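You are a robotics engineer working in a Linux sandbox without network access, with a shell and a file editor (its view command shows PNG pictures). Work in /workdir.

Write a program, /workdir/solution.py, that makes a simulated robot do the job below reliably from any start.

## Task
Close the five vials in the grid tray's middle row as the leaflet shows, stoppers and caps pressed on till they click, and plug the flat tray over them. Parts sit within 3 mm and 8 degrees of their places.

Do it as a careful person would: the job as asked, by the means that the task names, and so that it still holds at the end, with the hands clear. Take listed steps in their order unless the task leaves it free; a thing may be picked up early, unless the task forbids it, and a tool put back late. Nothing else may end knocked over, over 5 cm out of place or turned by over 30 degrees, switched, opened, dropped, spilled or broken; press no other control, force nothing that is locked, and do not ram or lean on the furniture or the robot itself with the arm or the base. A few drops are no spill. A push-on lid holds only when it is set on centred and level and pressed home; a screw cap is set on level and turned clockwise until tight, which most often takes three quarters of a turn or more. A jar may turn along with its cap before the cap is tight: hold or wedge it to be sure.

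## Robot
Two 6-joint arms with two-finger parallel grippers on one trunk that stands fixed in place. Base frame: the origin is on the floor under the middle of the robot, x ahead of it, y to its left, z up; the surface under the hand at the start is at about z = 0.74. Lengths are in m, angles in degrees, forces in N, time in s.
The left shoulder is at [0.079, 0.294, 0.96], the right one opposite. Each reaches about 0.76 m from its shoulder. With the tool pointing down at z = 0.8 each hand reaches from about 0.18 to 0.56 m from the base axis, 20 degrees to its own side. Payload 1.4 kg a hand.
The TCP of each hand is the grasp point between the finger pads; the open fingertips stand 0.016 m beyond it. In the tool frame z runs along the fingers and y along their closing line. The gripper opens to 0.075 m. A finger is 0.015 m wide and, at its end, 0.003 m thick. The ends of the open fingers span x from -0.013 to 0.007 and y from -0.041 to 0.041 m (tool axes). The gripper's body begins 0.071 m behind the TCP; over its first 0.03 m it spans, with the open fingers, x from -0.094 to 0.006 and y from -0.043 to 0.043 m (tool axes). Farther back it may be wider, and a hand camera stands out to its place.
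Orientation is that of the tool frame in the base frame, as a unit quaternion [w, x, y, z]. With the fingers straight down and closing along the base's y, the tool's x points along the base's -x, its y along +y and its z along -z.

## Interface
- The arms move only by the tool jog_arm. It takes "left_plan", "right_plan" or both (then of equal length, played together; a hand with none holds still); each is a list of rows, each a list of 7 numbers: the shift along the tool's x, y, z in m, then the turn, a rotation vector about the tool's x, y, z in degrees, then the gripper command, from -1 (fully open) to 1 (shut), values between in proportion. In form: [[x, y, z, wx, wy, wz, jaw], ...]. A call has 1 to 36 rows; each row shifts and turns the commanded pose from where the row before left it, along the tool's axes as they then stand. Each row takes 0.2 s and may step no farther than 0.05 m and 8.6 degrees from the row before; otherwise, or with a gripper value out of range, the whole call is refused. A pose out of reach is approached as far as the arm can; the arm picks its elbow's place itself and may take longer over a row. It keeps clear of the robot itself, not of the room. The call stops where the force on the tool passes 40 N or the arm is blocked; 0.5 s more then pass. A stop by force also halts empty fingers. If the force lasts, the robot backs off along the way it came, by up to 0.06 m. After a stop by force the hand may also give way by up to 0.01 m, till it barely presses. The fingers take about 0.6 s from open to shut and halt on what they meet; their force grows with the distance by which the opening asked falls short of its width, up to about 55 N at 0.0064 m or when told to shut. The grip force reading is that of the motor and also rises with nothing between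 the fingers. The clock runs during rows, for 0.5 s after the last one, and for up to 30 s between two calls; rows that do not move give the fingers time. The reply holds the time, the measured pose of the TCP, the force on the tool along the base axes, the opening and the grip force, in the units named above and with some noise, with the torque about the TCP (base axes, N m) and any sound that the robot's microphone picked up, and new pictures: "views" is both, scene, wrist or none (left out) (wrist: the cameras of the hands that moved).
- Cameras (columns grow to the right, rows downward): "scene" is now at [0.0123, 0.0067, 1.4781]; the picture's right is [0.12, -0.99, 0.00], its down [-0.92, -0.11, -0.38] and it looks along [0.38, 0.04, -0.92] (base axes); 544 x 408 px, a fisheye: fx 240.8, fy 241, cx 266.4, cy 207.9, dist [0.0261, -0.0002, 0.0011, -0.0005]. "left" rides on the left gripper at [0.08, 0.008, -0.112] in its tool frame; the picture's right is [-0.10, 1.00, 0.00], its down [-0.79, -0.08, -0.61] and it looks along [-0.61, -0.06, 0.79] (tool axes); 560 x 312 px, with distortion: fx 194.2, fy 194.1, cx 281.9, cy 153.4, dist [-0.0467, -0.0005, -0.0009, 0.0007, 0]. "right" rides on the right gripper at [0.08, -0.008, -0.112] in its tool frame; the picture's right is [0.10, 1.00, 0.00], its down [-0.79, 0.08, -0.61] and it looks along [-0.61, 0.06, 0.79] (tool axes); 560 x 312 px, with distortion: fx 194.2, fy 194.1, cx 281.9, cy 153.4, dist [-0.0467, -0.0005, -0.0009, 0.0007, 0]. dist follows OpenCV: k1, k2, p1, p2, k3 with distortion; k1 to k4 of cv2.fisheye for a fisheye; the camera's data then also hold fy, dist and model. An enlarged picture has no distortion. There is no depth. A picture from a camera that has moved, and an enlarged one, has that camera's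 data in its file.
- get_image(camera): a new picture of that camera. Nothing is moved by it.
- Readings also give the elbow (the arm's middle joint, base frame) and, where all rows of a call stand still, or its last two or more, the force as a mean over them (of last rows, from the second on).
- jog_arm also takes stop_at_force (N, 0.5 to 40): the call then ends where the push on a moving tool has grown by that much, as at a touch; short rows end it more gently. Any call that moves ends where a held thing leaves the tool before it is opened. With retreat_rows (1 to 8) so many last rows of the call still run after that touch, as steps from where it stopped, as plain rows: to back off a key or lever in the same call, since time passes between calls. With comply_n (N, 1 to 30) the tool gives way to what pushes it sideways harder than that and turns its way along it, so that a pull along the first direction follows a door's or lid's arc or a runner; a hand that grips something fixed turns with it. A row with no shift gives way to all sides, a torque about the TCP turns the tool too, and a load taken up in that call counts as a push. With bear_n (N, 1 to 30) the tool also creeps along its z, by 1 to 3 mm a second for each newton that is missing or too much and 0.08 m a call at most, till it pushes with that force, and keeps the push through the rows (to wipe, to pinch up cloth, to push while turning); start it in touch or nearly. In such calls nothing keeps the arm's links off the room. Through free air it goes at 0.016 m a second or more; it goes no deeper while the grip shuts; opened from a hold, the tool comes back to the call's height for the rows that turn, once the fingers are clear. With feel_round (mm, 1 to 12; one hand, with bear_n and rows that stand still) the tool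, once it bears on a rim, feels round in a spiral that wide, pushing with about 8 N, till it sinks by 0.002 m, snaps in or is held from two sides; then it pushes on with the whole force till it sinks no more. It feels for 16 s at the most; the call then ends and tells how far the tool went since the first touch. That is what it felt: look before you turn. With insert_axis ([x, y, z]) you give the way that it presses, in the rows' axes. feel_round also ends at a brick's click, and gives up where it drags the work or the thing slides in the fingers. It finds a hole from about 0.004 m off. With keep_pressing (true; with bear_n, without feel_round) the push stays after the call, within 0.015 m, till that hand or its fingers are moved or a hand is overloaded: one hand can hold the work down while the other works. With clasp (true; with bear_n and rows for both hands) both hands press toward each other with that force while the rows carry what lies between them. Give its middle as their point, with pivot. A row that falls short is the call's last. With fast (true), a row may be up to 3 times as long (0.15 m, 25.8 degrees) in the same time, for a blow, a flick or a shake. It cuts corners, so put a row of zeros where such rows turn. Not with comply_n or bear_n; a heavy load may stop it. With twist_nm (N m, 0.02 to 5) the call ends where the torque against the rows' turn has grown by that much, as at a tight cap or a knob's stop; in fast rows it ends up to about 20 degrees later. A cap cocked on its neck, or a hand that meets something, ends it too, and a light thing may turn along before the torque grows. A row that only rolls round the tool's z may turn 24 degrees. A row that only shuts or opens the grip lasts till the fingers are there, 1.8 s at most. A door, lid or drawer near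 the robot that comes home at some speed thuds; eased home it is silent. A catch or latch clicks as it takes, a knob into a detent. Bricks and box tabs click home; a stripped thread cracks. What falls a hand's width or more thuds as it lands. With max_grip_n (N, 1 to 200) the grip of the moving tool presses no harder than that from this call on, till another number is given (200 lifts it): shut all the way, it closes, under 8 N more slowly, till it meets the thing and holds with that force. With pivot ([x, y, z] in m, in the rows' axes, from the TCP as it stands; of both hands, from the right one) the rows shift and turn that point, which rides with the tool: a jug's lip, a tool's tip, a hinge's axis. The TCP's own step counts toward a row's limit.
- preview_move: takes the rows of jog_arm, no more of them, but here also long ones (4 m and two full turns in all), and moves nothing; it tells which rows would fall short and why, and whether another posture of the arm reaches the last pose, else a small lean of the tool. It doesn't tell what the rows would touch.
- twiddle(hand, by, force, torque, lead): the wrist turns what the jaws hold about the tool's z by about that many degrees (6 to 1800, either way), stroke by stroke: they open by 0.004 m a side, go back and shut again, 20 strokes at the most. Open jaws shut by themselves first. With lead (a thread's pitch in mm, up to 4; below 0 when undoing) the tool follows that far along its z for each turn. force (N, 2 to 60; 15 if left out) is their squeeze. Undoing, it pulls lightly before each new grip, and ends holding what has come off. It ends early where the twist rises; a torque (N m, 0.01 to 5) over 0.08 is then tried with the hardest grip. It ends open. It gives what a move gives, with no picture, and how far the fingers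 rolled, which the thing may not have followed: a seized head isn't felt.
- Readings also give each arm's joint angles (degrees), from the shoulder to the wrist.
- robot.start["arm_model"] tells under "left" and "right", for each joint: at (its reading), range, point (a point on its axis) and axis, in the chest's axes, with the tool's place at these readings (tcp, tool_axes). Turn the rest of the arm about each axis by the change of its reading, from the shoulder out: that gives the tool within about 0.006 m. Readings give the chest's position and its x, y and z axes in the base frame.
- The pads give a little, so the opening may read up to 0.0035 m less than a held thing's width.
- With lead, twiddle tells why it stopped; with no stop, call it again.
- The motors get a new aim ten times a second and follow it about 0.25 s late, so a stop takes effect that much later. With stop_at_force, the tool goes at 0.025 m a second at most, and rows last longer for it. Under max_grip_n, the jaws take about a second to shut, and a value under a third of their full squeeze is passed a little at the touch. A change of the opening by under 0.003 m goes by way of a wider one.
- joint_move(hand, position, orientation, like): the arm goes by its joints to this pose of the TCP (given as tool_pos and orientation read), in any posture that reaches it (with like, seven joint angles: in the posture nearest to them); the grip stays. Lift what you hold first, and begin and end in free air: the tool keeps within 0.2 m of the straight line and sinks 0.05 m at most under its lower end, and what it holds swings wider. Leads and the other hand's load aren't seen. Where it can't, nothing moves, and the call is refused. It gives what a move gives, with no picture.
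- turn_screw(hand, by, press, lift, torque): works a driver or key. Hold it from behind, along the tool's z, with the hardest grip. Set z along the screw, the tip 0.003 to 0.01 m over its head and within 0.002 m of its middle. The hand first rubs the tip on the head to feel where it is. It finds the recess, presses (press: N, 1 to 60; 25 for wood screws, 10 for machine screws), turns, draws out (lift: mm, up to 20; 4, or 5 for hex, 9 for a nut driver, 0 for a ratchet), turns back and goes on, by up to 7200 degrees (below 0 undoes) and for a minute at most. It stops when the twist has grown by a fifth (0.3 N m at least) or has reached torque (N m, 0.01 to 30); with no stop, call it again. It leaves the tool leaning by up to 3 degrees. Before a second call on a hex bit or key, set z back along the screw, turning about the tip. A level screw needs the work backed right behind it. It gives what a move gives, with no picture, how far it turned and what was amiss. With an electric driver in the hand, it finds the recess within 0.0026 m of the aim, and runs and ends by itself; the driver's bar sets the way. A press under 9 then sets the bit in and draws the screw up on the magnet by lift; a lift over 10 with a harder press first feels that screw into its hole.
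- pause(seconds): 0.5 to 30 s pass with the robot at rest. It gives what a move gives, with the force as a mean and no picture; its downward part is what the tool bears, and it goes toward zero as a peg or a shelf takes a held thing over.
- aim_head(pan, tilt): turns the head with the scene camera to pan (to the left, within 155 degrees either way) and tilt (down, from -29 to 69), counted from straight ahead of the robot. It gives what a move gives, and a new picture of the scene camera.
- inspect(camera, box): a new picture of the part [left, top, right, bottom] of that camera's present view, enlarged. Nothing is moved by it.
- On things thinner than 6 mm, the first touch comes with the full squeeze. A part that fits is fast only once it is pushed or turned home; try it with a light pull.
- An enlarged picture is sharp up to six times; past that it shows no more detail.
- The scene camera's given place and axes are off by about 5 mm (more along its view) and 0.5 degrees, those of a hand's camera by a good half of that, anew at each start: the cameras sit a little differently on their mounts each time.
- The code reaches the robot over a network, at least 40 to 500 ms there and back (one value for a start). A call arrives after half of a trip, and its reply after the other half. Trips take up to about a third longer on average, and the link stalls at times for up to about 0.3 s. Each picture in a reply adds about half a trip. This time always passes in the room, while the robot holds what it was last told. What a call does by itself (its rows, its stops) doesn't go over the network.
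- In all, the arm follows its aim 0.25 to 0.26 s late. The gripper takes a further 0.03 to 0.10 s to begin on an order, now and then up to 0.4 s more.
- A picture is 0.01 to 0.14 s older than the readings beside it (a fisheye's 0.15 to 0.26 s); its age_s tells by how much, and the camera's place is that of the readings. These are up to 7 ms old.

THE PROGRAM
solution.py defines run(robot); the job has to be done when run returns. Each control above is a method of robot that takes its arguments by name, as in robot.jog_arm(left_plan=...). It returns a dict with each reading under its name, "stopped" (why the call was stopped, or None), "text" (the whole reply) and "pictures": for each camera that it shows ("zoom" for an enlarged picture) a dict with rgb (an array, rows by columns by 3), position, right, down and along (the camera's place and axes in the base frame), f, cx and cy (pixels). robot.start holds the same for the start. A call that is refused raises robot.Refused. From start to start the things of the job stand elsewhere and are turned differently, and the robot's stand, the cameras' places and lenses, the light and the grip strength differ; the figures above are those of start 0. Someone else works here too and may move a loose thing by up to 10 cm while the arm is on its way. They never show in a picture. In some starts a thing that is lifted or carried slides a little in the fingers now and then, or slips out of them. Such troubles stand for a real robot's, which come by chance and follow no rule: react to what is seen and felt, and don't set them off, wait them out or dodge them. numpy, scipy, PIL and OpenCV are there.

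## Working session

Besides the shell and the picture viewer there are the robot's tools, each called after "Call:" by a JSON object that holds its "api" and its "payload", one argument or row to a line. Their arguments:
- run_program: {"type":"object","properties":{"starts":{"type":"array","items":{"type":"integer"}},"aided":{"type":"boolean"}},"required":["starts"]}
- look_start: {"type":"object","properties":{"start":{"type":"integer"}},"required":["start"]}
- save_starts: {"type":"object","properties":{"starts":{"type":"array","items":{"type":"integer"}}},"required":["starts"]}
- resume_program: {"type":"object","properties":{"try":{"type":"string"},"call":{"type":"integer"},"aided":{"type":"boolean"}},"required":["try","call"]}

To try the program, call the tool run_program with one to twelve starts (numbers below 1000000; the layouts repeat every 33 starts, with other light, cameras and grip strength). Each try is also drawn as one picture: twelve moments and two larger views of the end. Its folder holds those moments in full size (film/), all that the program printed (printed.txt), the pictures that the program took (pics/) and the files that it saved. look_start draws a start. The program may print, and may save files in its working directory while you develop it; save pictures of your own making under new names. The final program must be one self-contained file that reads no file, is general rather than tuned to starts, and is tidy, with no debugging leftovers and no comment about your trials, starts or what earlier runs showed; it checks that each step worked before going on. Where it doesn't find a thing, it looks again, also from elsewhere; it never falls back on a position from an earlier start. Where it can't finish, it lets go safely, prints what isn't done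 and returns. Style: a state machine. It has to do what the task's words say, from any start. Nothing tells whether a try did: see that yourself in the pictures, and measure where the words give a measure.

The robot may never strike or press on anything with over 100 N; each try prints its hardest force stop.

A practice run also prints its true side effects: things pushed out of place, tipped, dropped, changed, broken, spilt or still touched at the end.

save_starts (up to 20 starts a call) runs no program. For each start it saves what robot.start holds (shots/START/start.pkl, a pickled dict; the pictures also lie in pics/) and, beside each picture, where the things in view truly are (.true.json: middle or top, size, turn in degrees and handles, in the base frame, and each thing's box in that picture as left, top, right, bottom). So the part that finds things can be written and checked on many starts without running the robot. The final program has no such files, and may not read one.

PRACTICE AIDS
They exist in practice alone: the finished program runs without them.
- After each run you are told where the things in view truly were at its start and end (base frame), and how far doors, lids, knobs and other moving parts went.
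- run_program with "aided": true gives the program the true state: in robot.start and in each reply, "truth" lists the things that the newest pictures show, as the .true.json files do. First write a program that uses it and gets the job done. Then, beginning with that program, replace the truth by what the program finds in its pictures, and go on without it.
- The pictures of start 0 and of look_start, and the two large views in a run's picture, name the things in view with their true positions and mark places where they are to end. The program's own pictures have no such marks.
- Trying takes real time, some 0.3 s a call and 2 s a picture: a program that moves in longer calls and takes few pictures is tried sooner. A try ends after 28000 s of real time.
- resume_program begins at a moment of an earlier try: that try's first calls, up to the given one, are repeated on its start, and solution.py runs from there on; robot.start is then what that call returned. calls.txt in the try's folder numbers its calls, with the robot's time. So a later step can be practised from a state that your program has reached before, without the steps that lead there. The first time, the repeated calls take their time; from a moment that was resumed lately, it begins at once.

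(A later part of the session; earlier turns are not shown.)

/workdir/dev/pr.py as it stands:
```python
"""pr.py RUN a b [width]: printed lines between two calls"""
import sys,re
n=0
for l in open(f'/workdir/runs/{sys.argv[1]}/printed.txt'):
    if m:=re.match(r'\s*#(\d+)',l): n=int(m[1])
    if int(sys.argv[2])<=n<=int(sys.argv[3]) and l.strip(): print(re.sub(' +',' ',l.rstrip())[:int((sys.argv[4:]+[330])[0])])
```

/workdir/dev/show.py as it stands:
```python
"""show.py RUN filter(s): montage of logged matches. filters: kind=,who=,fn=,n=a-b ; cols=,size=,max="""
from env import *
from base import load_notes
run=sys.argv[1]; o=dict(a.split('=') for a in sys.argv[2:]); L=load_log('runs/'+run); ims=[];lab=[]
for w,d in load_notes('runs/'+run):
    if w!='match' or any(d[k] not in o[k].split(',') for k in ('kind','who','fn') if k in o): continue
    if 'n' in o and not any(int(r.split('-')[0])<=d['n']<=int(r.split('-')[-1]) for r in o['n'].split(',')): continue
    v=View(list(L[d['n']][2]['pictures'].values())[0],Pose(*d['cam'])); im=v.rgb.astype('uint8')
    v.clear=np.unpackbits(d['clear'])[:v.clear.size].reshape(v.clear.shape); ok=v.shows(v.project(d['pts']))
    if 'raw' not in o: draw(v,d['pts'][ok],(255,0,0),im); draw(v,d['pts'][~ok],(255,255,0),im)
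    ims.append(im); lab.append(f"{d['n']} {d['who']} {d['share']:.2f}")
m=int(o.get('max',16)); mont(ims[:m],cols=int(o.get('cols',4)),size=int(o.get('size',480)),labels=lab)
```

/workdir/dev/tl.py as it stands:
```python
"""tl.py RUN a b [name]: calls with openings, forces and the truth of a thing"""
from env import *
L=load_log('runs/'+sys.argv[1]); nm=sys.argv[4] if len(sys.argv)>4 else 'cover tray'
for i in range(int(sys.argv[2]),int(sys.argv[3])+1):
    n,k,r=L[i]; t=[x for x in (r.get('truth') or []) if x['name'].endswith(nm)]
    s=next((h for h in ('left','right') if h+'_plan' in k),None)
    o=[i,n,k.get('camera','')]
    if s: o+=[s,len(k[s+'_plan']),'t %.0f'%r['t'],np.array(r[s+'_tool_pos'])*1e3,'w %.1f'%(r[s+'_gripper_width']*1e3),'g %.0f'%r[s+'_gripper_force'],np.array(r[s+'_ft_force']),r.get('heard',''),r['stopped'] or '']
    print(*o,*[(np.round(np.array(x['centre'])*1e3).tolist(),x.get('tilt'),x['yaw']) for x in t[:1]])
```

Call:
{"api": "run_program", "payload": {
  "starts": [73,44,80,50,53,54,56,57,58,59,60,61]
}}

```text
start 73: the program ran to its end; ended at 1619 s after 997 calls; force stops 0; side effects: none; picture: runs/037_start73/film.png
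truly, at the start (base frame, m): long white grid tray middle [0.534, 0.081, 0.754], turned -93.0 degrees; powder vial middle [0.405, -0.026, 0.764], turned -21.0 degrees; powder vial middle [0.334, 0.331, 0.764], turned 2.0 degrees; powder vial middle [0.352, 0.193, 0.764], turned -71.0 degrees; powder vial middle [0.366, 0.259, 0.764], turned -57.0 degrees; powder vial middle [0.43, 0.2, 0.764], turned -47.0 degrees; flat white cover tray middle [0.55, -0.261, 0.774], turned -178.0 degrees; long grey stopper middle [0.298, 0.236, 0.746], turned -125.0 degrees; blue vial cap middle [0.311, -0.037, 0.747], turned -39.0 degrees; long grey stopper middle [0.372, 0.374, 0.746], turned 9.0 degrees; blue vial cap middle [0.279, 0.039, 0.747], turned 114.0 degrees; long grey stopper middle [0.442, 0.3, 0.746], turned -108.0 degrees; blue vial cap middle [0.303, -0.134, 0.747], turned 72.0 degrees; long grey stopper middle [0.29, 0.323, 0.746], turned -158.0 degrees; blue vial cap middle [0.295, 0.171, 0.747], turned 139.0 degrees; blue vial cap middle [0.366, -0.122, 0.747], turned -158.0 degrees
truly, at the end (base frame, m): long white grid tray middle [0.535, 0.081, 0.754], turned -93.0 degrees; powder vial middle [0.533, 0.036, 0.776], turned 29.0 degrees; powder vial middle [0.537, 0.124, 0.776], turned 17.0 degrees; powder vial middle [0.531, -0.006, 0.776], turned -65.0 degrees; powder vial middle [0.535, 0.08, 0.776], turned 161.0 degrees; powder vial middle [0.539, 0.168, 0.776], turned -110.0 degrees; flat white cover tray middle [0.535, 0.081, 0.791], turned -93.0 degrees; blue vial cap middle [0.537, 0.124, 0.8], turned -12.0 degrees; blue vial cap middle [0.535, 0.08, 0.8], turned 59.0 degrees; blue vial cap middle [0.531, -0.006, 0.8], turned 105.0 degrees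; blue vial cap middle [0.533, 0.036, 0.8], turned 169.0 degrees; agar dish middle [0.375, -0.445, 0.746], turned 90.0 degrees; agar dish middle [0.375, -0.375, 0.746], turned 90.0 degrees; agar dish middle [0.45, -0.48, 0.746], turned 90.0 degrees; agar dish middle [0.45, -0.41, 0.746], turned 90.0 degrees; sampler base middle [0.513, -0.64, 0.756], turned -90.0 degrees
                                                                                                                                                                                                                                                                                                                                                                                                                                                                                                                                                                                                                                                                                                                                                                                                                                                                                                                                                                                                                                                                                                                                                                                                                                                                                                                                                                                                                                                                                                                                                                                                                                                                                                                                                                                                                                                                                                                                                                                                                                                                                                          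                                                                                                                                                                                                                                                                                                                                                                                                                          
END; [3 3 3 3 3]; True; {'pick': 16, 'insert': 17, 'press': 4}

start 44: the program ran to its end; ended at 1321 s after 1061 calls; force stops 0; side effects: none; picture: runs/037_start44/film.png
truly, at the start (base frame, m): long white grid tray middle [0.52, -0.02, 0.754], turned -90.0 degrees; powder vial middle [0.544, 0.177, 0.764], turned 66.0 degrees; powder vial middle [0.558, 0.29, 0.764], turned 105.0 degrees; powder vial middle [0.383, 0.203, 0.764], turned 45.0 degrees; powder vial middle [0.376, 0.085, 0.764], turned -151.0 degrees; powder vial middle [0.336, 0.3, 0.764], turned 18.0 degrees; flat white cover tray middle [0.47, -0.296, 0.779], turned -3.0 degrees; long grey stopper middle [0.533, 0.234, 0.746], turned -132.0 degrees; blue vial cap middle [0.329, -0.105, 0.747], turned -170.0 degrees; long grey stopper middle [0.428, 0.201, 0.746], turned -1.0 degrees; blue vial cap middle [0.406, -0.02, 0.747], turned 21.0 degrees; long grey stopper middle [0.336, 0.255, 0.746], turned 15.0 degrees; blue vial cap middle [0.378, -0.118, 0.747], turned 167.0 degrees; long grey stopper middle [0.303, 0.042, 0.746], turned -6.0 degrees; blue vial cap middle [0.338, -0.23, 0.747], turned -12.0 degrees; long grey stopper middle [0.368, -0.17, 0.746], turned -169.0 degrees
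truly, at the end (base frame, m): long white grid tray middle [0.52, -0.02, 0.754], turned -90.0 degrees; powder vial middle [0.521, -0.063, 0.776], turned -10.0 degrees; powder vial middle [0.521, 0.067, 0.776], turned 76.0 degrees; powder vial middle [0.521, 0.024, 0.776], turned 77.0 degrees; powder vial middle [0.521, -0.107, 0.776], turned 179.0 degrees; powder vial middle [0.521, -0.021, 0.776], turned 39.0 degrees; flat white cover tray middle [0.521, -0.019, 0.791], turned 90.0 degrees; blue vial cap middle [0.521, 0.024, 0.8], turned 140.0 degrees; blue vial cap middle [0.521, -0.107, 0.8], turned 91.0 degrees; long grey stopper middle [0.521, -0.063, 0.798], turned 39.0 degrees; blue vial cap middle [0.521, 0.067, 0.8], turned 137.0 degrees; blue vial cap middle [0.521, -0.021, 0.8], turned -21.0 degrees; blue vial cap middle [0.521, -0.063, 0.8], turned -148.0 degrees; agar dish middle [0.375, -0.545, 0.746], turned 90.0 degrees; agar dish middle [0.375, -0.475, 0.746], turned 90.0 degrees; agar dish middle [0.45, -0.58, 0.746], turned 90.0 degrees
                                                                                                                                                                                                                                                                                                                                                                                                                                                                                                                                                                                                                                                                                                                                                                                                                                                                                                                                                                                                                                                                                                                                                                                                                                                                                                                                                                           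                                                                                                                                                                                                                                                                                                                                                                                                                                                                                                                                                                                                                                                                                                                                                                                                                                                                                                                                                                                                                                                                                                                                                         
END; [3 3 3 3 3]; True; {'pick': 16, 'insert': 17, 'press': 8}

start 80: the program ran to its end; ended at 1497 s after 1031 calls; force stops 0; side effects: none; picture: runs/037_start80/film.png
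truly, at the start (base frame, m): long white grid tray middle [0.593, -0.018, 0.754], turned -90.0 degrees; powder vial middle [0.43, 0.316, 0.764], turned 0.0 degrees; powder vial middle [0.583, 0.166, 0.764], turned 123.0 degrees; powder vial middle [0.342, 0.111, 0.764], turned 12.0 degrees; powder vial middle [0.436, 0.259, 0.764], turned 170.0 degrees; powder vial middle [0.373, -0.036, 0.764], turned 126.0 degrees; flat white cover tray middle [0.499, -0.271, 0.779], turned 5.0 degrees; long grey stopper middle [0.401, 0.098, 0.746], turned -106.0 degrees; blue vial cap middle [0.446, -0.007, 0.747], turned 145.0 degrees; long grey stopper middle [0.469, -0.154, 0.746], turned 4.0 degrees; blue vial cap middle [0.322, 0.04, 0.747], turned 51.0 degrees; long grey stopper middle [0.497, 0.037, 0.746], turned 49.0 degrees; blue vial cap middle [0.613, -0.366, 0.747], turned -129.0 degrees; long grey stopper middle [0.529, 0.234, 0.746], turned 127.0 degrees; blue vial cap middle [0.662, -0.191, 0.747], turned -11.0 degrees; long grey stopper middle [0.436, -0.079, 0.746], turned 4.0 degrees
truly, at the end (base frame, m): long white grid tray middle [0.597, -0.02, 0.754], turned -88.0 degrees; powder vial middle [0.596, 0.068, 0.776], turned 45.0 degrees; powder vial middle [0.597, 0.024, 0.776], turned 163.0 degrees; powder vial middle [0.599, -0.064, 0.776], turned -79.0 degrees; powder vial middle [0.598, -0.019, 0.776], turned -148.0 degrees; powder vial middle [0.601, -0.107, 0.776], turned 170.0 degrees; flat white cover tray middle [0.598, -0.02, 0.791], turned 92.0 degrees; blue vial cap middle [0.597, 0.024, 0.8], turned 146.0 degrees; blue vial cap middle [0.599, -0.064, 0.8], turned 8.0 degrees; blue vial cap middle [0.601, -0.107, 0.8], turned -77.0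 degrees; blue vial cap middle [0.598, -0.019, 0.8], turned 89.0 degrees; blue vial cap middle [0.596, 0.068, 0.8], turned 63.0 degrees; agar dish middle [0.425, -0.545, 0.746], turned 90.0 degrees; agar dish middle [0.425, -0.475, 0.746], turned 90.0 degrees; agar dish middle [0.5, -0.58, 0.746], turned 90.0 degrees; agar dish middle [0.5, -0.51, 0.746], turned 90.0 degrees
                                                                                                                                                                                                                                                                                                                                                                                                                                                                                                                                                                                                                                                                                                                                                                                                                                                                                                                                                                                                                                                                                                                                                                                                                                                                                                                                                                                                                                                                                                                                                                                                                                                                                                                                                                                                                                                                                                                                                                                                                                                                                                      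                                                                                                                                                                                                                                                                                                                                                                                                                              
END; [3 3 3 3 3]; True; {'pick': 16, 'insert': 18, 'press': 5}

start 50: the program ran to its end; ended at 1316 s after 1035 calls; force stops 0; side effects: none; picture: runs/037_start50/film.png
truly, at the start (base frame, m): long white grid tray middle [0.54, 0.156, 0.754], turned -87.0 degrees; powder vial middle [0.449, 0.429, 0.764], turned -42.0 degrees; powder vial middle [0.554, 0.353, 0.764], turned -36.0 degrees; powder vial middle [0.307, 0.345, 0.764], turned 100.0 degrees; powder vial middle [0.386, 0.198, 0.764], turned -5.0 degrees; powder vial middle [0.332, 0.068, 0.764], turned -58.0 degrees; flat white cover tray middle [0.54, -0.175, 0.779], turned 0.0 degrees; long grey stopper middle [0.428, 0.363, 0.746], turned -100.0 degrees; blue vial cap middle [0.353, -0.161, 0.747], turned -155.0 degrees; long grey stopper middle [0.353, 0.266, 0.746], turned 24.0 degrees; blue vial cap middle [0.332, -0.047, 0.747], turned 27.0 degrees; long grey stopper middle [0.324, 0.205, 0.746], turned -70.0 degrees; blue vial cap middle [0.31, 0.15, 0.747], turned -37.0 degrees; long grey stopper middle [0.485, 0.377, 0.746], turned 16.0 degrees; blue vial cap middle [0.532, -0.08, 0.747], turned -44.0 degrees; long grey stopper middle [0.57, -0.029, 0.746], turned 26.0 degrees
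truly, at the end (base frame, m): long white grid tray middle [0.541, 0.156, 0.754], turned -87.0 degrees; powder vial middle [0.537, 0.243, 0.776], turned -59.0 degrees; powder vial middle [0.539, 0.199, 0.776], turned -50.0 degrees; powder vial middle [0.541, 0.155, 0.776], turned 124.0 degrees; powder vial middle [0.545, 0.068, 0.776], turned -9.0 degrees; powder vial middle [0.543, 0.111, 0.776], turned 36.0 degrees; flat white cover tray middle [0.541, 0.155, 0.791], turned 93.0 degrees; blue vial cap middle [0.537, 0.243, 0.8], turned -72.0 degrees; blue vial cap middle [0.545, 0.068, 0.8], turned 26.0 degrees; agar dish middle [0.375, -0.445, 0.746], turned 90.0 degrees; agar dish middle [0.375, -0.375, 0.746], turned 90.0 degrees; agar dish middle [0.45, -0.48, 0.746], turned 90.0 degrees; agar dish middle [0.45, -0.41, 0.746], turned 90.0 degrees; sampler base middle [0.513, -0.64, 0.756], turned -90.0 degrees; agar dish middle [0.45, -0.34, 0.746], turned 90.0 degrees
                                                                                                                                                                                                                                                                                                                                                                                                                                                                                                                                                                                                                                                                                                                                                                                                                                                                                                                                                                                                                                                                                                                                                                                                                                                                                                                                                                                                                                                              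                                                                                                                                                                                                                                                                                                                                                                                                                                                                                                                                                                                                                                                                                                                                                                                                                                                                                                                                                                                                                                                      
END; [3 3 3 3 3]; True; {'pick': 16, 'insert': 19, 'press': 5, 'hand_over': 1}

start 53: the program ran to its end; ended at 1338 s after 1050 calls; force stops 0; side effects: none; picture: runs/037_start53/film.png
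truly, at the start (base frame, m): long white grid tray middle [0.515, -0.046, 0.754], turned -89.0 degrees; powder vial middle [0.591, 0.234, 0.764], turned -129.0 degrees; powder vial middle [0.349, 0.023, 0.764], turned -44.0 degrees; powder vial middle [0.529, 0.122, 0.764], turned -164.0 degrees; powder vial middle [0.387, 0.108, 0.764], turned 3.0 degrees; powder vial middle [0.395, -0.033, 0.764], turned 72.0 degrees; flat white cover tray middle [0.493, -0.368, 0.759], turned -13.0 degrees; long grey stopper middle [0.292, 0.062, 0.746], turned -152.0 degrees; blue vial cap middle [0.532, -0.224, 0.747], turned 14.0 degrees; long grey stopper middle [0.557, 0.186, 0.746], turned 131.0 degrees; blue vial cap middle [0.344, -0.218, 0.747], turned -95.0 degrees; long grey stopper middle [0.439, 0.162, 0.746], turned -20.0 degrees; blue vial cap middle [0.383, -0.289, 0.747], turned 57.0 degrees; long grey stopper middle [0.384, 0.167, 0.746], turned -160.0 degrees; blue vial cap middle [0.585, -0.229, 0.747], turned 157.0 degrees; long grey stopper middle [0.592, 0.136, 0.746], turned 165.0 degrees
truly, at the end (base frame, m): long white grid tray middle [0.517, -0.047, 0.754], turned -89.0 degrees; powder vial middle [0.517, 0.041, 0.776], turned -146.0 degrees; powder vial middle [0.518, -0.09, 0.776], turned 7.0 degrees; powder vial middle [0.517, -0.004, 0.776], turned -144.0 degrees; powder vial middle [0.518, -0.046, 0.776], turned -16.0 degrees; powder vial middle [0.519, -0.134, 0.776], turned -15.0 degrees; flat white cover tray middle [0.517, -0.047, 0.791], turned 91.0 degrees; blue vial cap middle [0.519, -0.134, 0.8], turned 15.0 degrees; blue vial cap middle [0.517, -0.004, 0.8], turned -124.0 degrees; blue vial cap middle [0.518, -0.09, 0.8],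 turned -151.0 degrees; blue vial cap middle [0.518, -0.046, 0.8], turned -142.0 degrees; blue vial cap middle [0.517, 0.041, 0.8], turned -139.0 degrees; agar dish middle [0.375, -0.525, 0.746], turned 90.0 degrees; agar dish middle [0.375, -0.595, 0.746], turned 90.0 degrees; agar dish middle [0.45, -0.56, 0.746], turned 90.0 degrees; agar dish middle [0.45, -0.49, 0.746], turned 90.0 degrees
                                                                                                                                                                                                                                                                                                                                                                                                                                                                                                                                                                                                                                                                                                                                                                                                                                                                                                                                                                                                                                                                                                                                                                                                                                                                                                                                                                                                                                                                                                                                                                                                                                                                                                                                                                                                                                                                                                                                                                                                                                                                                  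                                                                                                                                                                                                                                                                                                                                                                                                                                   
END; [3 3 3 3 3]; True; {'pick': 17, 'insert': 17, 'press': 5, 'set_down': 1}

start 54: the program ran to its end; ended at 1262 s after 1009 calls; force stops 0; side effects: none; picture: runs/037_start54/film.png
truly, at the start (base frame, m): long white grid tray middle [0.544, 0.09, 0.754], turned 96.0 degrees; powder vial middle [0.376, 0.417, 0.764], turned -27.0 degrees; powder vial middle [0.453, 0.271, 0.764], turned 33.0 degrees; powder vial middle [0.306, -0.04, 0.764], turned 141.0 degrees; powder vial middle [0.394, 0.036, 0.764], turned -155.0 degrees; powder vial middle [0.392, 0.101, 0.764], turned -161.0 degrees; flat white cover tray middle [0.635, -0.197, 0.779], turned 165.0 degrees; long grey stopper middle [0.429, 0.396, 0.746], turned 155.0 degrees; blue vial cap middle [0.59, 0.281, 0.747], turned 89.0 degrees; long grey stopper middle [0.631, 0.398, 0.746], turned 42.0 degrees; blue vial cap middle [0.394, -0.019, 0.747], turned -18.0 degrees; long grey stopper middle [0.336, 0.235, 0.746], turned 52.0 degrees; blue vial cap middle [0.459, -0.096, 0.747], turned 152.0 degrees; long grey stopper middle [0.523, 0.304, 0.746], turned -66.0 degrees; blue vial cap middle [0.329, 0.043, 0.747], turned 86.0 degrees; long grey stopper middle [0.375, -0.14, 0.746], turned 3.0 degrees
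truly, at the end (base frame, m): long white grid tray middle [0.544, 0.09, 0.754], turned 96.0 degrees; powder vial middle [0.54, 0.134, 0.776], turned -22.0 degrees; powder vial middle [0.535, 0.178, 0.776], turned 49.0 degrees; powder vial middle [0.554, 0.002, 0.776], turned -133.0 degrees; powder vial middle [0.545, 0.09, 0.776], turned -75.0 degrees; powder vial middle [0.549, 0.046, 0.776], turned -116.0 degrees; flat white cover tray middle [0.544, 0.09, 0.791], turned 96.0 degrees; blue vial cap middle [0.554, 0.002, 0.8], turned 127.0 degrees; agar dish middle [0.375, -0.445, 0.746], turned 90.0 degrees; agar dish middle [0.375, -0.375, 0.746], turned 90.0 degrees; agar dish middle [0.45, -0.48, 0.746], turned 90.0 degrees; agar dish middle [0.45, -0.41, 0.746], turned 90.0 degrees; sampler base middle [0.513, -0.64, 0.756], turned -90.0 degrees; agar dish middle [0.45, -0.34, 0.746], turned 90.0 degrees
                                                                                                                                                                                                                                                                                                                                                                                                                                                                                                                                                                                                                                                                                                                                                                                                                                                                                                                                                                                                                                                                                                                                                                                                                                                                                                                                                                                                                                                                                                                               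                                                                                                                                                                                                                                                                                                                                                                                                                                                                                                                                                                                                                                                                                                                                                                                                                                                                                                                                                                                                     
END; [3 3 3 3 3]; True; {'pick': 16, 'insert': 16, 'press': 5}

start 56: the program ran to its end; ended at 1350 s after 976 calls; force stops 0; side effects: none; picture: runs/037_start56/film.png
truly, at the start (base frame, m): long white grid tray middle [0.55, 0.023, 0.754], turned -84.0 degrees; powder vial middle [0.506, 0.249, 0.764], turned 147.0 degrees; powder vial middle [0.337, 0.278, 0.764], turned -95.0 degrees; powder vial middle [0.427, -0.007, 0.764], turned -115.0 degrees; powder vial middle [0.482, 0.354, 0.764], turned -48.0 degrees; powder vial middle [0.388, 0.255, 0.764], turned -152.0 degrees; flat white cover tray middle [0.655, -0.271, 0.778], turned 158.0 degrees; long grey stopper middle [0.442, 0.134, 0.746], turned -123.0 degrees; blue vial cap middle [0.662, -0.046, 0.747], turned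 134.0 degrees; long grey stopper middle [0.429, 0.086, 0.746], turned 160.0 degrees; blue vial cap middle [0.351, 0.007, 0.747], turned 73.0 degrees; long grey stopper middle [0.665, 0.133, 0.746], turned 22.0 degrees; blue vial cap middle [0.462, -0.325, 0.747], turned 162.0 degrees; long grey stopper middle [0.478, -0.157, 0.746], turned 36.0 degrees; blue vial cap middle [0.379, 0.054, 0.747], turned -99.0 degrees; long grey stopper middle [0.361, 0.145, 0.746], turned 98.0 degrees
truly, at the end (base frame, m): long white grid tray middle [0.549, 0.024, 0.754], turned -84.0 degrees; powder vial middle [0.553, -0.02, 0.776], turned 70.0 degrees; powder vial middle [0.549, 0.023, 0.776], turned -159.0 degrees; powder vial middle [0.558, -0.064, 0.776], turned -160.0 degrees; powder vial middle [0.545, 0.067, 0.776], turned -134.0 degrees; powder vial middle [0.541, 0.111, 0.776], turned -157.0 degrees; flat white cover tray middle [0.655, -0.271, 0.778], turned 158.0 degrees; blue vial cap middle [0.678, -0.031, 0.747], turned 105.0 degrees; blue vial cap middle [0.541, 0.111, 0.8], turned 119.0 degrees; long grey stopper middle [0.553, -0.02, 0.798], turned -5.0 degrees; blue vial cap middle [0.558, -0.064, 0.8], turned -83.0 degrees; long grey stopper middle [0.558, -0.064, 0.798], turned 115.0 degrees; blue vial cap middle [0.549, 0.023, 0.8], turned 170.0 degrees; blue vial cap middle [0.545, 0.067, 0.8], turned 10.0 degrees; agar dish middle [0.425, -0.495, 0.746], turned 90.0 degrees; agar dish middle [0.425, -0.425, 0.746], turned 90.0 degrees
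                                                                                                                                                                                                                                                                                                                                                                                                                                                                                                                                                                                                                                                                                                                                                                                                                                                                                                                                                                                                                                                                                                                                                                                                                                                                                                                                                                                                                                                                                                                                                                                                                                                                                                                                                                                                                                                                                                                                                                                                                                                                                                 
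END; [3 2 3 3 3]; False; {'pick': 15, 'insert': 14, 'press': 5, 'search': 2}; #903 pick: ('the fingers have not closed on the cap'); #914 choose: ('no way is found to move the cap'); #921 choose: ('no way is found to move the cap'); #928 choose: ('no way is found to move the cap'); #939 search: ('no way is found to move the cap'); #948 choose: ('no way is found to move the cap'); #955 choose: ('no way is found to move the cap'); #962 choose: ('no way is found to move the cap')

start 57: the program ran to its end; ended at 1329 s after 990 calls; force stops 0; side effects: none; picture: runs/037_start57/film.png
truly, at the start (base frame, m): long white grid tray middle [0.484, -0.051, 0.754], turned -85.0 degrees; powder vial middle [0.276, 0.254, 0.764], turned -126.0 degrees; powder vial middle [0.408, 0.127, 0.764], turned 112.0 degrees; powder vial middle [0.354, -0.069, 0.764], turned 109.0 degrees; powder vial middle [0.508, 0.179, 0.764], turned 152.0 degrees; powder vial middle [0.297, 0.005, 0.764], turned -71.0 degrees; flat white cover tray middle [0.49, -0.325, 0.779], turned 0.0 degrees; long grey stopper middle [0.423, 0.192, 0.746], turned 169.0 degrees; blue vial cap middle [0.405, -0.42, 0.747], turned 78.0 degrees; long grey stopper middle [0.525, 0.224, 0.746], turned 74.0 degrees; blue vial cap middle [0.348, -0.14, 0.747], turned -51.0 degrees; long grey stopper middle [0.289, -0.113, 0.746], turned -41.0 degrees; blue vial cap middle [0.527, -0.395, 0.747], turned 16.0 degrees; long grey stopper middle [0.264, -0.167, 0.746], turned -20.0 degrees; blue vial cap middle [0.559, -0.236, 0.747], turned 51.0 degrees; long grey stopper middle [0.309, -0.204, 0.746], turned 124.0 degrees
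truly, at the end (base frame, m): long white grid tray middle [0.485, -0.051, 0.754], turned -85.0 degrees; powder vial middle [0.482, -0.007, 0.776], turned 137.0 degrees; powder vial middle [0.478, 0.036, 0.776], turned 168.0 degrees; powder vial middle [0.492, -0.138, 0.776], turned -144.0 degrees; powder vial middle [0.485, -0.051, 0.776], turned 56.0 degrees; powder vial middle [0.489, -0.095, 0.776], turned -176.0 degrees; flat white cover tray middle [0.485, -0.051, 0.791], turned 95.0 degrees; long grey stopper middle [0.482, -0.007, 0.798], turned 164.0 degrees; blue vial cap middle [0.478, 0.036, 0.8], turned -66.0 degrees; long grey stopper middle [0.492, -0.138, 0.798], turned -76.0 degrees; blue vial cap middle [0.482, -0.007, 0.8], turned 41.0 degrees; long grey stopper middle [0.485, -0.051, 0.798], turned 16.0 degrees; blue vial cap middle [0.492, -0.138, 0.8], turned 142.0 degrees; long grey stopper middle [0.489, -0.095, 0.798], turned 113.0 degrees; blue vial cap middle [0.489, -0.095, 0.8], turned 110.0 degrees; agar dish middle [0.325, -0.525, 0.746], turned 90.0 degrees
                                                                                                                                                                                                                                                                                                                                                                                                                                                                                                                                                                                                                                                                                                                                                                                                                                                                                                                                                                                                                                                                                                                                                                                                                                                                                                                                          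                                                                                                                                                                                                                                                                                                                                                                                                                                                                                                                                                                                                                                                                                                                                                                                                                                                                                                                                                                                                                                                                                                                                                                                          
END; [3 3 3 3 3]; True; {'pick': 16, 'insert': 17, 'press': 5}

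start 58: the program ran to its end; ended at 1572 s after 1192 calls; force stops 0; side effects: none; picture: runs/037_start58/film.png
truly, at the start (base frame, m): long white grid tray middle [0.568, -0.053, 0.754], turned 101.0 degrees; powder vial middle [0.484, 0.312, 0.764], turned -118.0 degrees; powder vial middle [0.422, 0.1, 0.764], turned -24.0 degrees; powder vial middle [0.443, 0.032, 0.764], turned 163.0 degrees; powder vial middle [0.532, 0.171, 0.764], turned 18.0 degrees; powder vial middle [0.471, 0.232, 0.764], turned -69.0 degrees; flat white cover tray middle [0.633, -0.314, 0.779], turned 17.0 degrees; blue vial cap middle [0.379, 0.28, 0.747], turned -78.0 degrees; long grey stopper middle [0.584, 0.189, 0.746], turned 22.0 degrees; blue vial cap middle [0.401, -0.073, 0.747], turned 5.0 degrees; long grey stopper middle [0.347, 0.086, 0.746], turned -157.0 degrees; blue vial cap middle [0.376, -0.342, 0.747], turned 79.0 degrees; long grey stopper middle [0.424, -0.17, 0.746], turned -169.0 degrees; blue vial cap middle [0.448, -0.236, 0.747], turned 41.0 degrees; long grey stopper middle [0.378, -0.258, 0.746], turned -42.0 degrees; blue vial cap middle [0.35, -0.048, 0.747], turned 94.0 degrees
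truly, at the end (base frame, m): long white grid tray middle [0.573, -0.055, 0.754], turned 101.0 degrees; powder vial middle [0.582, -0.097, 0.776], turned 157.0 degrees; powder vial middle [0.565, -0.012, 0.776], turned 0.0 degrees; powder vial middle [0.59, -0.141, 0.776], turned 164.0 degrees; powder vial middle [0.573, -0.054, 0.776], turned -12.0 degrees; powder vial middle [0.556, 0.031, 0.776], turned -149.0 degrees; flat white cover tray middle [0.573, -0.055, 0.791], turned 101.0 degrees; blue vial cap middle [0.556, 0.031, 0.8], turned -57.0 degrees; blue vial cap middle [0.59, -0.141, 0.8], turned 175.0 degrees; agar dish middle [0.425, -0.545, 0.746], turned 90.0 degrees; agar dish middle [0.425, -0.475, 0.746], turned 90.0 degrees; agar dish middle [0.5, -0.58, 0.746], turned 90.0 degrees; agar dish middle [0.5, -0.51, 0.746], turned 90.0 degrees; agar dish middle [0.5, -0.44, 0.746], turned 90.0 degrees
                                                                                                                                                                                                                                                                                                                                                                                                                                                                                                                                                                                                                                                                                                                                                                                                                                                                                                                                                                                                                                                                                                                                                                                                                                                                                                                                                                                                                                                                                                                          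                                                                                                                                                                                                                                                                                                                                                                                                                                                                                                                                                                                                                                                                                                                                                                                                                                                                                                                             
END; [3 3 3 3 3]; True; {'pick': 17, 'insert': 24, 'press': 5, 'set_down': 1, 'hand_over': 1}; #654 align: ('the stopper does not go home')

start 59: the program ran to its end; ended at 1701 s after 1048 calls; force stops 0; side effects: none; picture: runs/037_start59/film.png
truly, at the start (base frame, m): long white grid tray middle [0.536, 0.084, 0.754], turned -90.0 degrees; powder vial middle [0.36, 0.105, 0.764], turned -58.0 degrees; powder vial middle [0.52, 0.327, 0.764], turned -141.0 degrees; powder vial middle [0.616, 0.28, 0.764], turned 57.0 degrees; powder vial middle [0.34, 0.356, 0.764], turned 55.0 degrees; powder vial middle [0.387, 0.271, 0.764], turned -15.0 degrees; flat white cover tray middle [0.509, -0.211, 0.778], turned -34.0 degrees; long grey stopper middle [0.311, 0.3, 0.746], turned -64.0 degrees; blue vial cap middle [0.423, -0.003, 0.747], turned 95.0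 degrees; long grey stopper middle [0.423, 0.058, 0.746], turned 134.0 degrees; blue vial cap middle [0.552, 0.261, 0.747], turned -143.0 degrees; long grey stopper middle [0.43, 0.255, 0.746], turned 98.0 degrees; blue vial cap middle [0.307, -0.082, 0.747], turned 172.0 degrees; long grey stopper middle [0.416, 0.118, 0.746], turned 85.0 degrees; blue vial cap middle [0.304, -0.155, 0.747], turned -105.0 degrees; long grey stopper middle [0.32, 0.431, 0.746], turned -164.0 degrees
truly, at the end (base frame, m): long white grid tray middle [0.565, 0.076, 0.754], turned -90.0 degrees; powder vial middle [0.566, -0.012, 0.776], turned -107.0 degrees; powder vial middle [0.566, 0.119, 0.776], turned -153.0 degrees; powder vial middle [0.566, 0.164, 0.776], turned 56.0 degrees; powder vial middle [0.566, 0.075, 0.776], turned 62.0 degrees; powder vial middle [0.566, 0.031, 0.776], turned 7.0 degrees; flat white cover tray middle [0.566, 0.076, 0.791], turned -90.0 degrees; blue vial cap middle [0.566, 0.119, 0.8], turned 105.0 degrees; blue vial cap middle [0.566, 0.031, 0.8], turned -164.0 degrees; blue vial cap middle [0.566, 0.075, 0.8], turned -104.0 degrees; blue vial cap middle [0.566, -0.012, 0.8], turned 129.0 degrees; agar dish middle [0.375, -0.445, 0.746], turned 90.0 degrees; agar dish middle [0.375, -0.375, 0.746], turned 90.0 degrees; agar dish middle [0.45, -0.48, 0.746], turned 90.0 degrees; agar dish middle [0.45, -0.41, 0.746], turned 90.0 degrees; sampler base middle [0.513, -0.64, 0.756], turned -90.0 degrees
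                                                                                                                                                                                                                                                                                                                                                                                                                                                                                                                                                                                                                                                                                                                                                                                                                                                                                                                                                                                                                                                                                                                                                                                                                                                                                                                                                                                                                                                                                                                                                                                                                                                                                                                                                                                                                                                                                                                                                                                                                                                                                                                                                                                                                                                                                                                                                                                                                                              
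END; [3 3 3 3 3]; True; {'pick': 16, 'insert': 16, 'press': 5, 'search': 1}; #51 calibrate: ("the right hand's views of the grid tray do not agree")

start 60: the program ran to its end; ended at 1649 s after 1006 calls; force stops 0; side effects: none; picture: runs/037_start60/film.png
truly, at the start (base frame, m): long white grid tray middle [0.474, 0.115, 0.754], turned 84.0 degrees; powder vial middle [0.485, 0.448, 0.764], turned 57.0 degrees; powder vial middle [0.364, 0.374, 0.764], turned -59.0 degrees; powder vial middle [0.282, 0.085, 0.764], turned 46.0 degrees; powder vial middle [0.311, 0.375, 0.764], turned 126.0 degrees; powder vial middle [0.382, 0.433, 0.764], turned 142.0 degrees; flat white cover tray middle [0.49, -0.125, 0.779], turned 0.0 degrees; long grey stopper middle [0.451, 0.337, 0.746], turned -96.0 degrees; blue vial cap middle [0.604, -0.061, 0.747], turned -24.0 degrees; long grey stopper middle [0.309, 0.237, 0.746], turned -144.0 degrees; blue vial cap middle [0.311, -0.196, 0.747], turned -47.0 degrees; long grey stopper middle [0.547, 0.381, 0.746], turned -163.0 degrees; blue vial cap middle [0.355, 0.165, 0.747], turned -53.0 degrees; long grey stopper middle [0.383, -0.07, 0.746], turned 94.0 degrees; blue vial cap middle [0.36, 0.289, 0.747], turned -95.0 degrees; long grey stopper middle [0.31, 0.308, 0.746], turned -105.0 degrees
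truly, at the end (base frame, m): long white grid tray middle [0.474, 0.115, 0.754], turned 84.0 degrees; powder vial middle [0.475, 0.115, 0.776], turned 22.0 degrees; powder vial middle [0.47, 0.071, 0.776], turned -107.0 degrees; powder vial middle [0.479, 0.158, 0.776], turned 88.0 degrees; powder vial middle [0.484, 0.202, 0.776], turned -51.0 degrees; powder vial middle [0.466, 0.028, 0.776], turned 18.0 degrees; flat white cover tray middle [0.474, 0.115, 0.791], turned 84.0 degrees; blue vial cap middle [0.484, 0.202, 0.8], turned -60.0 degrees; blue vial cap middle [0.475, 0.115, 0.8], turned -83.0 degrees; blue vial cap middle [0.466, 0.028, 0.8], turned -28.0 degrees; blue vial cap middle [0.479, 0.158, 0.8], turned -101.0 degrees; blue vial cap middle [0.47, 0.071, 0.8], turned 48.0 degrees; agar dish middle [0.325, -0.395, 0.746], turned 90.0 degrees; agar dish middle [0.4, -0.43, 0.746], turned 90.0 degrees; agar dish middle [0.325, -0.325, 0.746], turned 90.0 degrees; sampler base middle [0.463, -0.59, 0.756], turned -90.0 degrees
                                                                                                                                                                                                                                                                                                                                                                                                                                                                                                                                                                                                                                                                                                                                                                                                                                                                                                                                                                                                                                                                                                                                                                                                                                                                                                                                                                                         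                                                                                                                                                                                                                                                                                                                                                                                                                                                                                                                                                                                                                                                                                                                                                                                                                                                                                                                                                                                                                                                                                                                                           
END; [3 3 3 3 3]; True; {'pick': 16, 'insert': 18, 'press': 5}

start 61: the program ran to its end; ended at 1387 s after 1008 calls; force stops 0; side effects: none; picture: runs/037_start61/film.png
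truly, at the start (base frame, m): long white grid tray middle [0.551, 0.077, 0.754], turned -86.0 degrees; powder vial middle [0.408, 0.357, 0.764], turned -27.0 degrees; powder vial middle [0.398, 0.195, 0.764], turned -40.0 degrees; powder vial middle [0.555, 0.366, 0.764], turned 13.0 degrees; powder vial middle [0.455, 0.249, 0.764], turned 12.0 degrees; powder vial middle [0.377, 0.072, 0.764], turned -96.0 degrees; flat white cover tray middle [0.506, -0.201, 0.778], turned -33.0 degrees; long grey stopper middle [0.271, 0.087, 0.746], turned 117.0 degrees; blue vial cap middle [0.293, -0.009, 0.747], turned 65.0 degrees; long grey stopper middle [0.508, 0.29, 0.746], turned 166.0 degrees; blue vial cap middle [0.312, 0.18, 0.747], turned -29.0 degrees; long grey stopper middle [0.458, 0.404, 0.746], turned -101.0 degrees; blue vial cap middle [0.316, 0.082, 0.747], turned -13.0 degrees; blue vial cap middle [0.426, 0.113, 0.747], turned 44.0 degrees; long grey stopper middle [0.387, 0.295, 0.746], turned 141.0 degrees; blue vial cap middle [0.338, -0.274, 0.747], turned 11.0 degrees
truly, at the end (base frame, m): long white grid tray middle [0.552, 0.077, 0.754], turned -86.0 degrees; powder vial middle [0.552, 0.077, 0.776], turned -133.0 degrees; powder vial middle [0.55, 0.12, 0.776], turned -8.0 degrees; powder vial middle [0.558, -0.01, 0.776], turned 6.0 degrees; powder vial middle [0.547, 0.164, 0.776], turned 62.0 degrees; powder vial middle [0.555, 0.033, 0.776], turned 179.0 degrees; flat white cover tray middle [0.552, 0.077, 0.791], turned -86.0 degrees; blue vial cap middle [0.552, 0.077, 0.8], turned 110.0 degrees; blue vial cap middle [0.558, -0.01, 0.8], turned -38.0 degrees; blue vial cap middle [0.555, 0.033, 0.8], turned 4.0 degrees; agar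 dish middle [0.375, -0.445, 0.746], turned 90.0 degrees; agar dish middle [0.375, -0.375, 0.746], turned 90.0 degrees; agar dish middle [0.45, -0.48, 0.746], turned 90.0 degrees; agar dish middle [0.45, -0.41, 0.746], turned 90.0 degrees; sampler base middle [0.513, -0.64, 0.756], turned -90.0 degrees; agar dish middle [0.45, -0.34, 0.746], turned 90.0 degrees
                                                                                                                                                                                                                                                                                                                                                                                                                                                                                                                                                                                                                                                                                                                                                                                                                                                                                                                                                                                                                                                                                                                                                                                                                                                                                                                                                                                                                                                                                                                                                                                                                                                                                                                                                                                                                                                                                                                                                                                                                                                                                                                    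                                                                                                                                                                                                                                                                                                                                                              
END; [3 3 3 3 3]; True; {'pick': 17, 'insert': 17, 'press': 5}; #279 pick: ('the vial is not where it was seen')
```

```bash
cd /workdir/dev; export OMP_NUM_THREADS=1 OPENBLAS_NUM_THREADS=1; python3 pr.py 037_start56 880 915 230; python3 tl.py 037_start56 888 904 | cut -c1-130; echo; python3 pr.py 037_start59 20 85 150 | grep -v learn; grep -n "plan.*part \[6[56]" ../runs/032_start23/printed.txt | tr -s ' '
```

```text
#881 t=1096 CHOOSE cap [3 2 3 3 3]
#881 t=1096 SEARCH cap [3 2 3 3 3]
 #884 any [ 0.6 1.6 -3.1] [ 0.3 -0.2 -0. ] tilt 0.3 1.0 149
 plan right seat 1 cost 12.5 part [657.4 -53.5 740.1] tilt 0 slant 48 [-7.4 0. 19.1] [ 19. 78. -50. 21. 15. -14.] [ 22. 54. -17. 20. 30. -33.]
#884 t=1117 PICK cap [3 2 3 3 3]
pick: the fingers have not closed on the cap
#903 t=1154 RECOVER cap [3 2 3 3 3]
#905 t=1157 SURVEY cap [3 2 3 3 3]
 seen [0, 0, 1, 1] tray [545.7 19. 768. ] 95.5
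#914 t=1167 CHOOSE cap [3 2 3 3 3]
choose: no way is found to move the cap
#914 t=1167 RECOVER cap [3 2 3 3 3]
#914 t=1167 SURVEY cap [3 2 3 3 3]
 seen [0, 0, 1, 1] tray [545. 20.3 768. ] 95.5
888 jog_arm  right 2 t 1136 [661.3 -55.1 763. ] w 39.7 g 0 [-0.2 -0.6  2.2]  
889 jog_arm  right 2 t 1137 [661.  -55.9 761.9] w 39.7 g 0 [-0.5  0.6  2.8]  
890 jog_arm  right 4 t 1138 [661.5 -56.9 750.7] w 39.7 g 0 [-3.7 -1.6  3.1]  
891 jog_arm  right 2 t 1139 [663.2 -56.1 749.8] w 39.7 g 0 [-8.6 -3.3  3.9]  
892 jog_arm  right 2 t 1140 [662.9 -55.6 749.4] w 39.7 g 0 [-0.4 -1.4  2.5]  
893 jog_arm  right 2 t 1141 [663.  -55.6 748.9] w 39.7 g 0 [6.2 2.4 1.1]  
894 jog_arm  right 2 t 1142 [663.2 -56.2 749. ] w 39.7 g 0 [-1.6 -0.4  2.3]  
895 jog_arm  right 2 t 1143 [663.2 -55.5 749.3] w 39.7 g 0 [-3.4 -1.3  1.5]  
896 jog_arm  right 2 t 1144 [662.7 -55.7 749.1] w 39.7 g 0 [2.1 1.2 3.5]  
897 jog_arm  right 2 t 1145 [663.1 -55.8 749. ] w 39.3 g 0 [-3.1 -0.7  3.5]  
898 jog_arm  right 2 t 1146 [662.1 -55.4 749. ] w 39.3 g 0 [6.9 2.2 2.7]  
899 jog_arm  right 2 t 1147 [663.1 -55.8 748.5] w 39.3 g 0 [2.8 1.  1.8]  
900 jog_arm  right 2 t 1148 [663.1 -56.4 748.8] w 39.3 g 0 [-11.1  -3.3   3.1]  
901 jog_arm  right 3 t 1151 [657.  -57.8 744.6] w 0.9 g 0 [-1.4 -1.5  2.9]  
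902 jog_arm  right 4 t 1152 [661.8 -58.5 747.9] w 36.0 g 0 [ 0.4 -0.3  3.1]  
903 jog_arm  right 6 t 1154 [659.8 -57.9 765.9] w 36.0 g 0 [ 3.4  1.8 -3.6]  
904 jog_arm  right 1 t 1155 [661.2 -57.7 765.8] w 36.0 g 0 [-5.9 -2.1 -1.5]  

#26 t=76 SURVEY vial [0 0 0 0 0]
 seen [5, 4, 5, 1] tray [534.2 84.8 768. ] 90.4
 errors [ 0.2 0.2 -0.5 3.7 0.1 0.6 -0.1 -0.4 -0.3 -0.3 -0.4] [11.2 1.5 -1.7] mount [ 0.5 -3.3 1.6]
#34 t=84 CALIBRATE vial [0 0 0 0 0]
calibrate: the right hand's views of the grid tray do not agree
#51 t=150 RECOVER vial [0 0 0 0 0]
#51 t=150 SURVEY vial [0 0 0 0 0]
 seen [5, 4, 5, 1] tray [563.4 76.6 768. ] 90.2
#60 t=160 CALIBRATE vial [0 0 0 0 0]
#79 t=230 SURVEY vial [0 0 0 0 0]
 seen [5, 4, 5, 1] tray [563.5 76.6 768. ] 90.2
 errors [-0.3 -0.3 -0.1 0.8 1.2 -0.4 -0.3 -0.1 0. -0.1 -0.3] [ 4.8 -2.3 -0.6] mount [-4.3 2. 4.2]
245: plan left seat 1 cost 1.1 part [657.3 133.8 740. ] tilt 0 slant 42 [-6.8 0. 22.2] [-12. 71. -40. 21. -13. 11.] [-27. 59. -28. 27. -26. 27.]
373: plan right seat 1 cost 12.6 part [659.6 -44.5 740.9] tilt 0 slant 50 [-7.6 0. 18.8] [ 19. 79. -50. 18. 16. -14.] [ 21. 54. -14. 15. 32. -33.]
```

```bash
cd /workdir/dev; python3 pr.py 037_start58 505 720 300 | grep -E "plan|lower|PICK|CHECK|align" | cut -c1-250; export OMP_NUM_THREADS=1 OPENBLAS_NUM_THREADS=1; python3 show.py 037_start56 n=885-903 cols=2 size=560
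```

```text
 lower (0.2 -0.4 12.9|-1) (0.1 -0.4 12.0|-1) (0.4 0.1 12.3|-1) (0.2 -0.2 10.4|1) (0.6 0.8 10.0|2) (0.3 0.6 7.5|1) (0.8 0.6 6.6|1) (1.6 0.5 6.0|6) P(2.0 0.9 5.3|6) P(1.8 0.5 4.5|7) turn 1.8 w 17.7
 lower (-1.0 0.6 12.0|0) (-1.2 0.5 11.2|1) (-2.1 -1.6 9.2|1) (-1.1 -0.7 7.9|2) (-0.9 -0.5 7.5|4) (3.0 3.0 7.3|4) (4.4 3.7 7.1|5) (4.9 3.3 7.1|6) turn 1.9 w 17.7
 lower (-0.7 0.4 16.4|0) (-1.1 -0.4 15.3|2) (-1.5 -0.7 13.9|3) (-1.4 -1.1 10.1|1) (-0.3 -0.8 9.1|2) (0.4 0.8 7.1|1) (0.9 0.9 6.8|4) (1.9 1.2 6.5|6) P(2.8 1.2 5.6|10) turn 0.6 w 17.7
 lower (0.3 -1.4 16.0|-1) (-0.6 -2.6 14.0|0) (-1.1 -0.7 13.4|-0) (-0.6 -0.8 12.7|1) (-0.2 -0.1 11.0|1) (-0.3 -0.1 8.5|1) (1.5 1.0 7.8|3) (3.7 3.0 7.8|4) (4.3 2.5 7.7|5) P(4.6 1.6 6.6|7) P(3.6 1.6 5.6|8) turn 2.7 w 17.7
 lower (-1.0 -0.4 11.7|-1) (-0.9 0.5 11.6|-0) (0.7 0.6 12.0|1) (1.0 0.7 10.4|1) (0.3 0.4 9.0|3) (0.2 0.3 7.0|2) (1.2 1.0 6.2|4) (3.4 1.2 6.3|4) (4.3 1.4 6.2|6) P(3.5 1.7 5.1|9) turn 2.7 w 17.7
 lower (-0.2 -1.5 13.5|3) (-1.5 -1.0 9.3|1) (-1.2 -1.2 8.8|3) (0.4 -0.3 8.6|5) (0.2 0.2 8.0|7) P(0.5 -0.3 6.8|12) turn 0.6 w 17.7
 lower (-0.2 0.2 15.7|-0) (-0.6 -0.3 14.7|2) (-1.5 -1.1 12.9|2) (-1.3 -1.3 11.6|2) (-0.7 -1.0 8.5|1) (0.0 -0.7 7.0|2) (-0.4 0.2 6.5|2) (0.2 0.3 6.0|7) P(1.6 0.5 5.2|10) turn 0.2 w 17.7
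align: the stopper does not go home
 plan left seat table cost 4.2 part [579.9 -99.1 791. ] tilt 0 slant 41 [-7.9 0.1 18.1] [ -41. 86. -77. 119. 22. -154.] [-46. 41. 17. 22. 38. -75.]
 lower (-0.5 0.4 12.3|2) (-0.7 0.4 10.7|3) (-0.0 0.3 7.8|2) (-0.1 -0.4 6.7|3) (1.0 -0.4 4.4|3) (0.3 -0.2 2.3|3) (-0.7 0.1 0.5|1) (0.5 1.0 -0.5|8) turn 0.3 w 17.7
 plan right seat 2 cost 0.8 part [ 423.1 -170.2 740. ] tilt 0 slant 35 [-6.1 0. 22.8] [ 9. 38. 18. 29. 35. -75.] [ 27. 53. -20. 24. -9. 17.]
#688 t=876 PICK stopper [2 1 1 1 2]
 lower (0.6 0.3 14.4|3) (0.0 0.2 11.7|2) (0.6 0.1 9.5|3) (0.0 -0.0 7.8|2) (-0.4 0.1 5.8|2) (1.2 -0.2 5.0|2) (2.0 0.0 4.6|5) (2.7 -0.4 3.9|8) turn 0.7 w 17.7Traceback (most recent call last):
  File "/workdir/dev/show.py", line 12, in <module>
    m=int(o.get('max',16)); mont(ims[:m],cols=int(o.get('cols',4)),size=int(o.get('size',480)),labels=lab)
                            ~~~~^^^^^^^^^^^^^^^^^^^^^^^^^^^^^^^^^^^^^^^^^^^^^^^^^^^^^^^^^^^^^^^^^^^^^^^^^^
  File "/workdir/dev/mont.py", line 7, in mont
    w=max(i.width for i in ims);h=max(i.height for i in ims); cols=min(cols,len(ims))
ValueError: max() iterable argument is empty
```

View /workdir/pics/a.png

```text
The path /workdir/pics/a.png does not exist. Please provide a valid path.
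```

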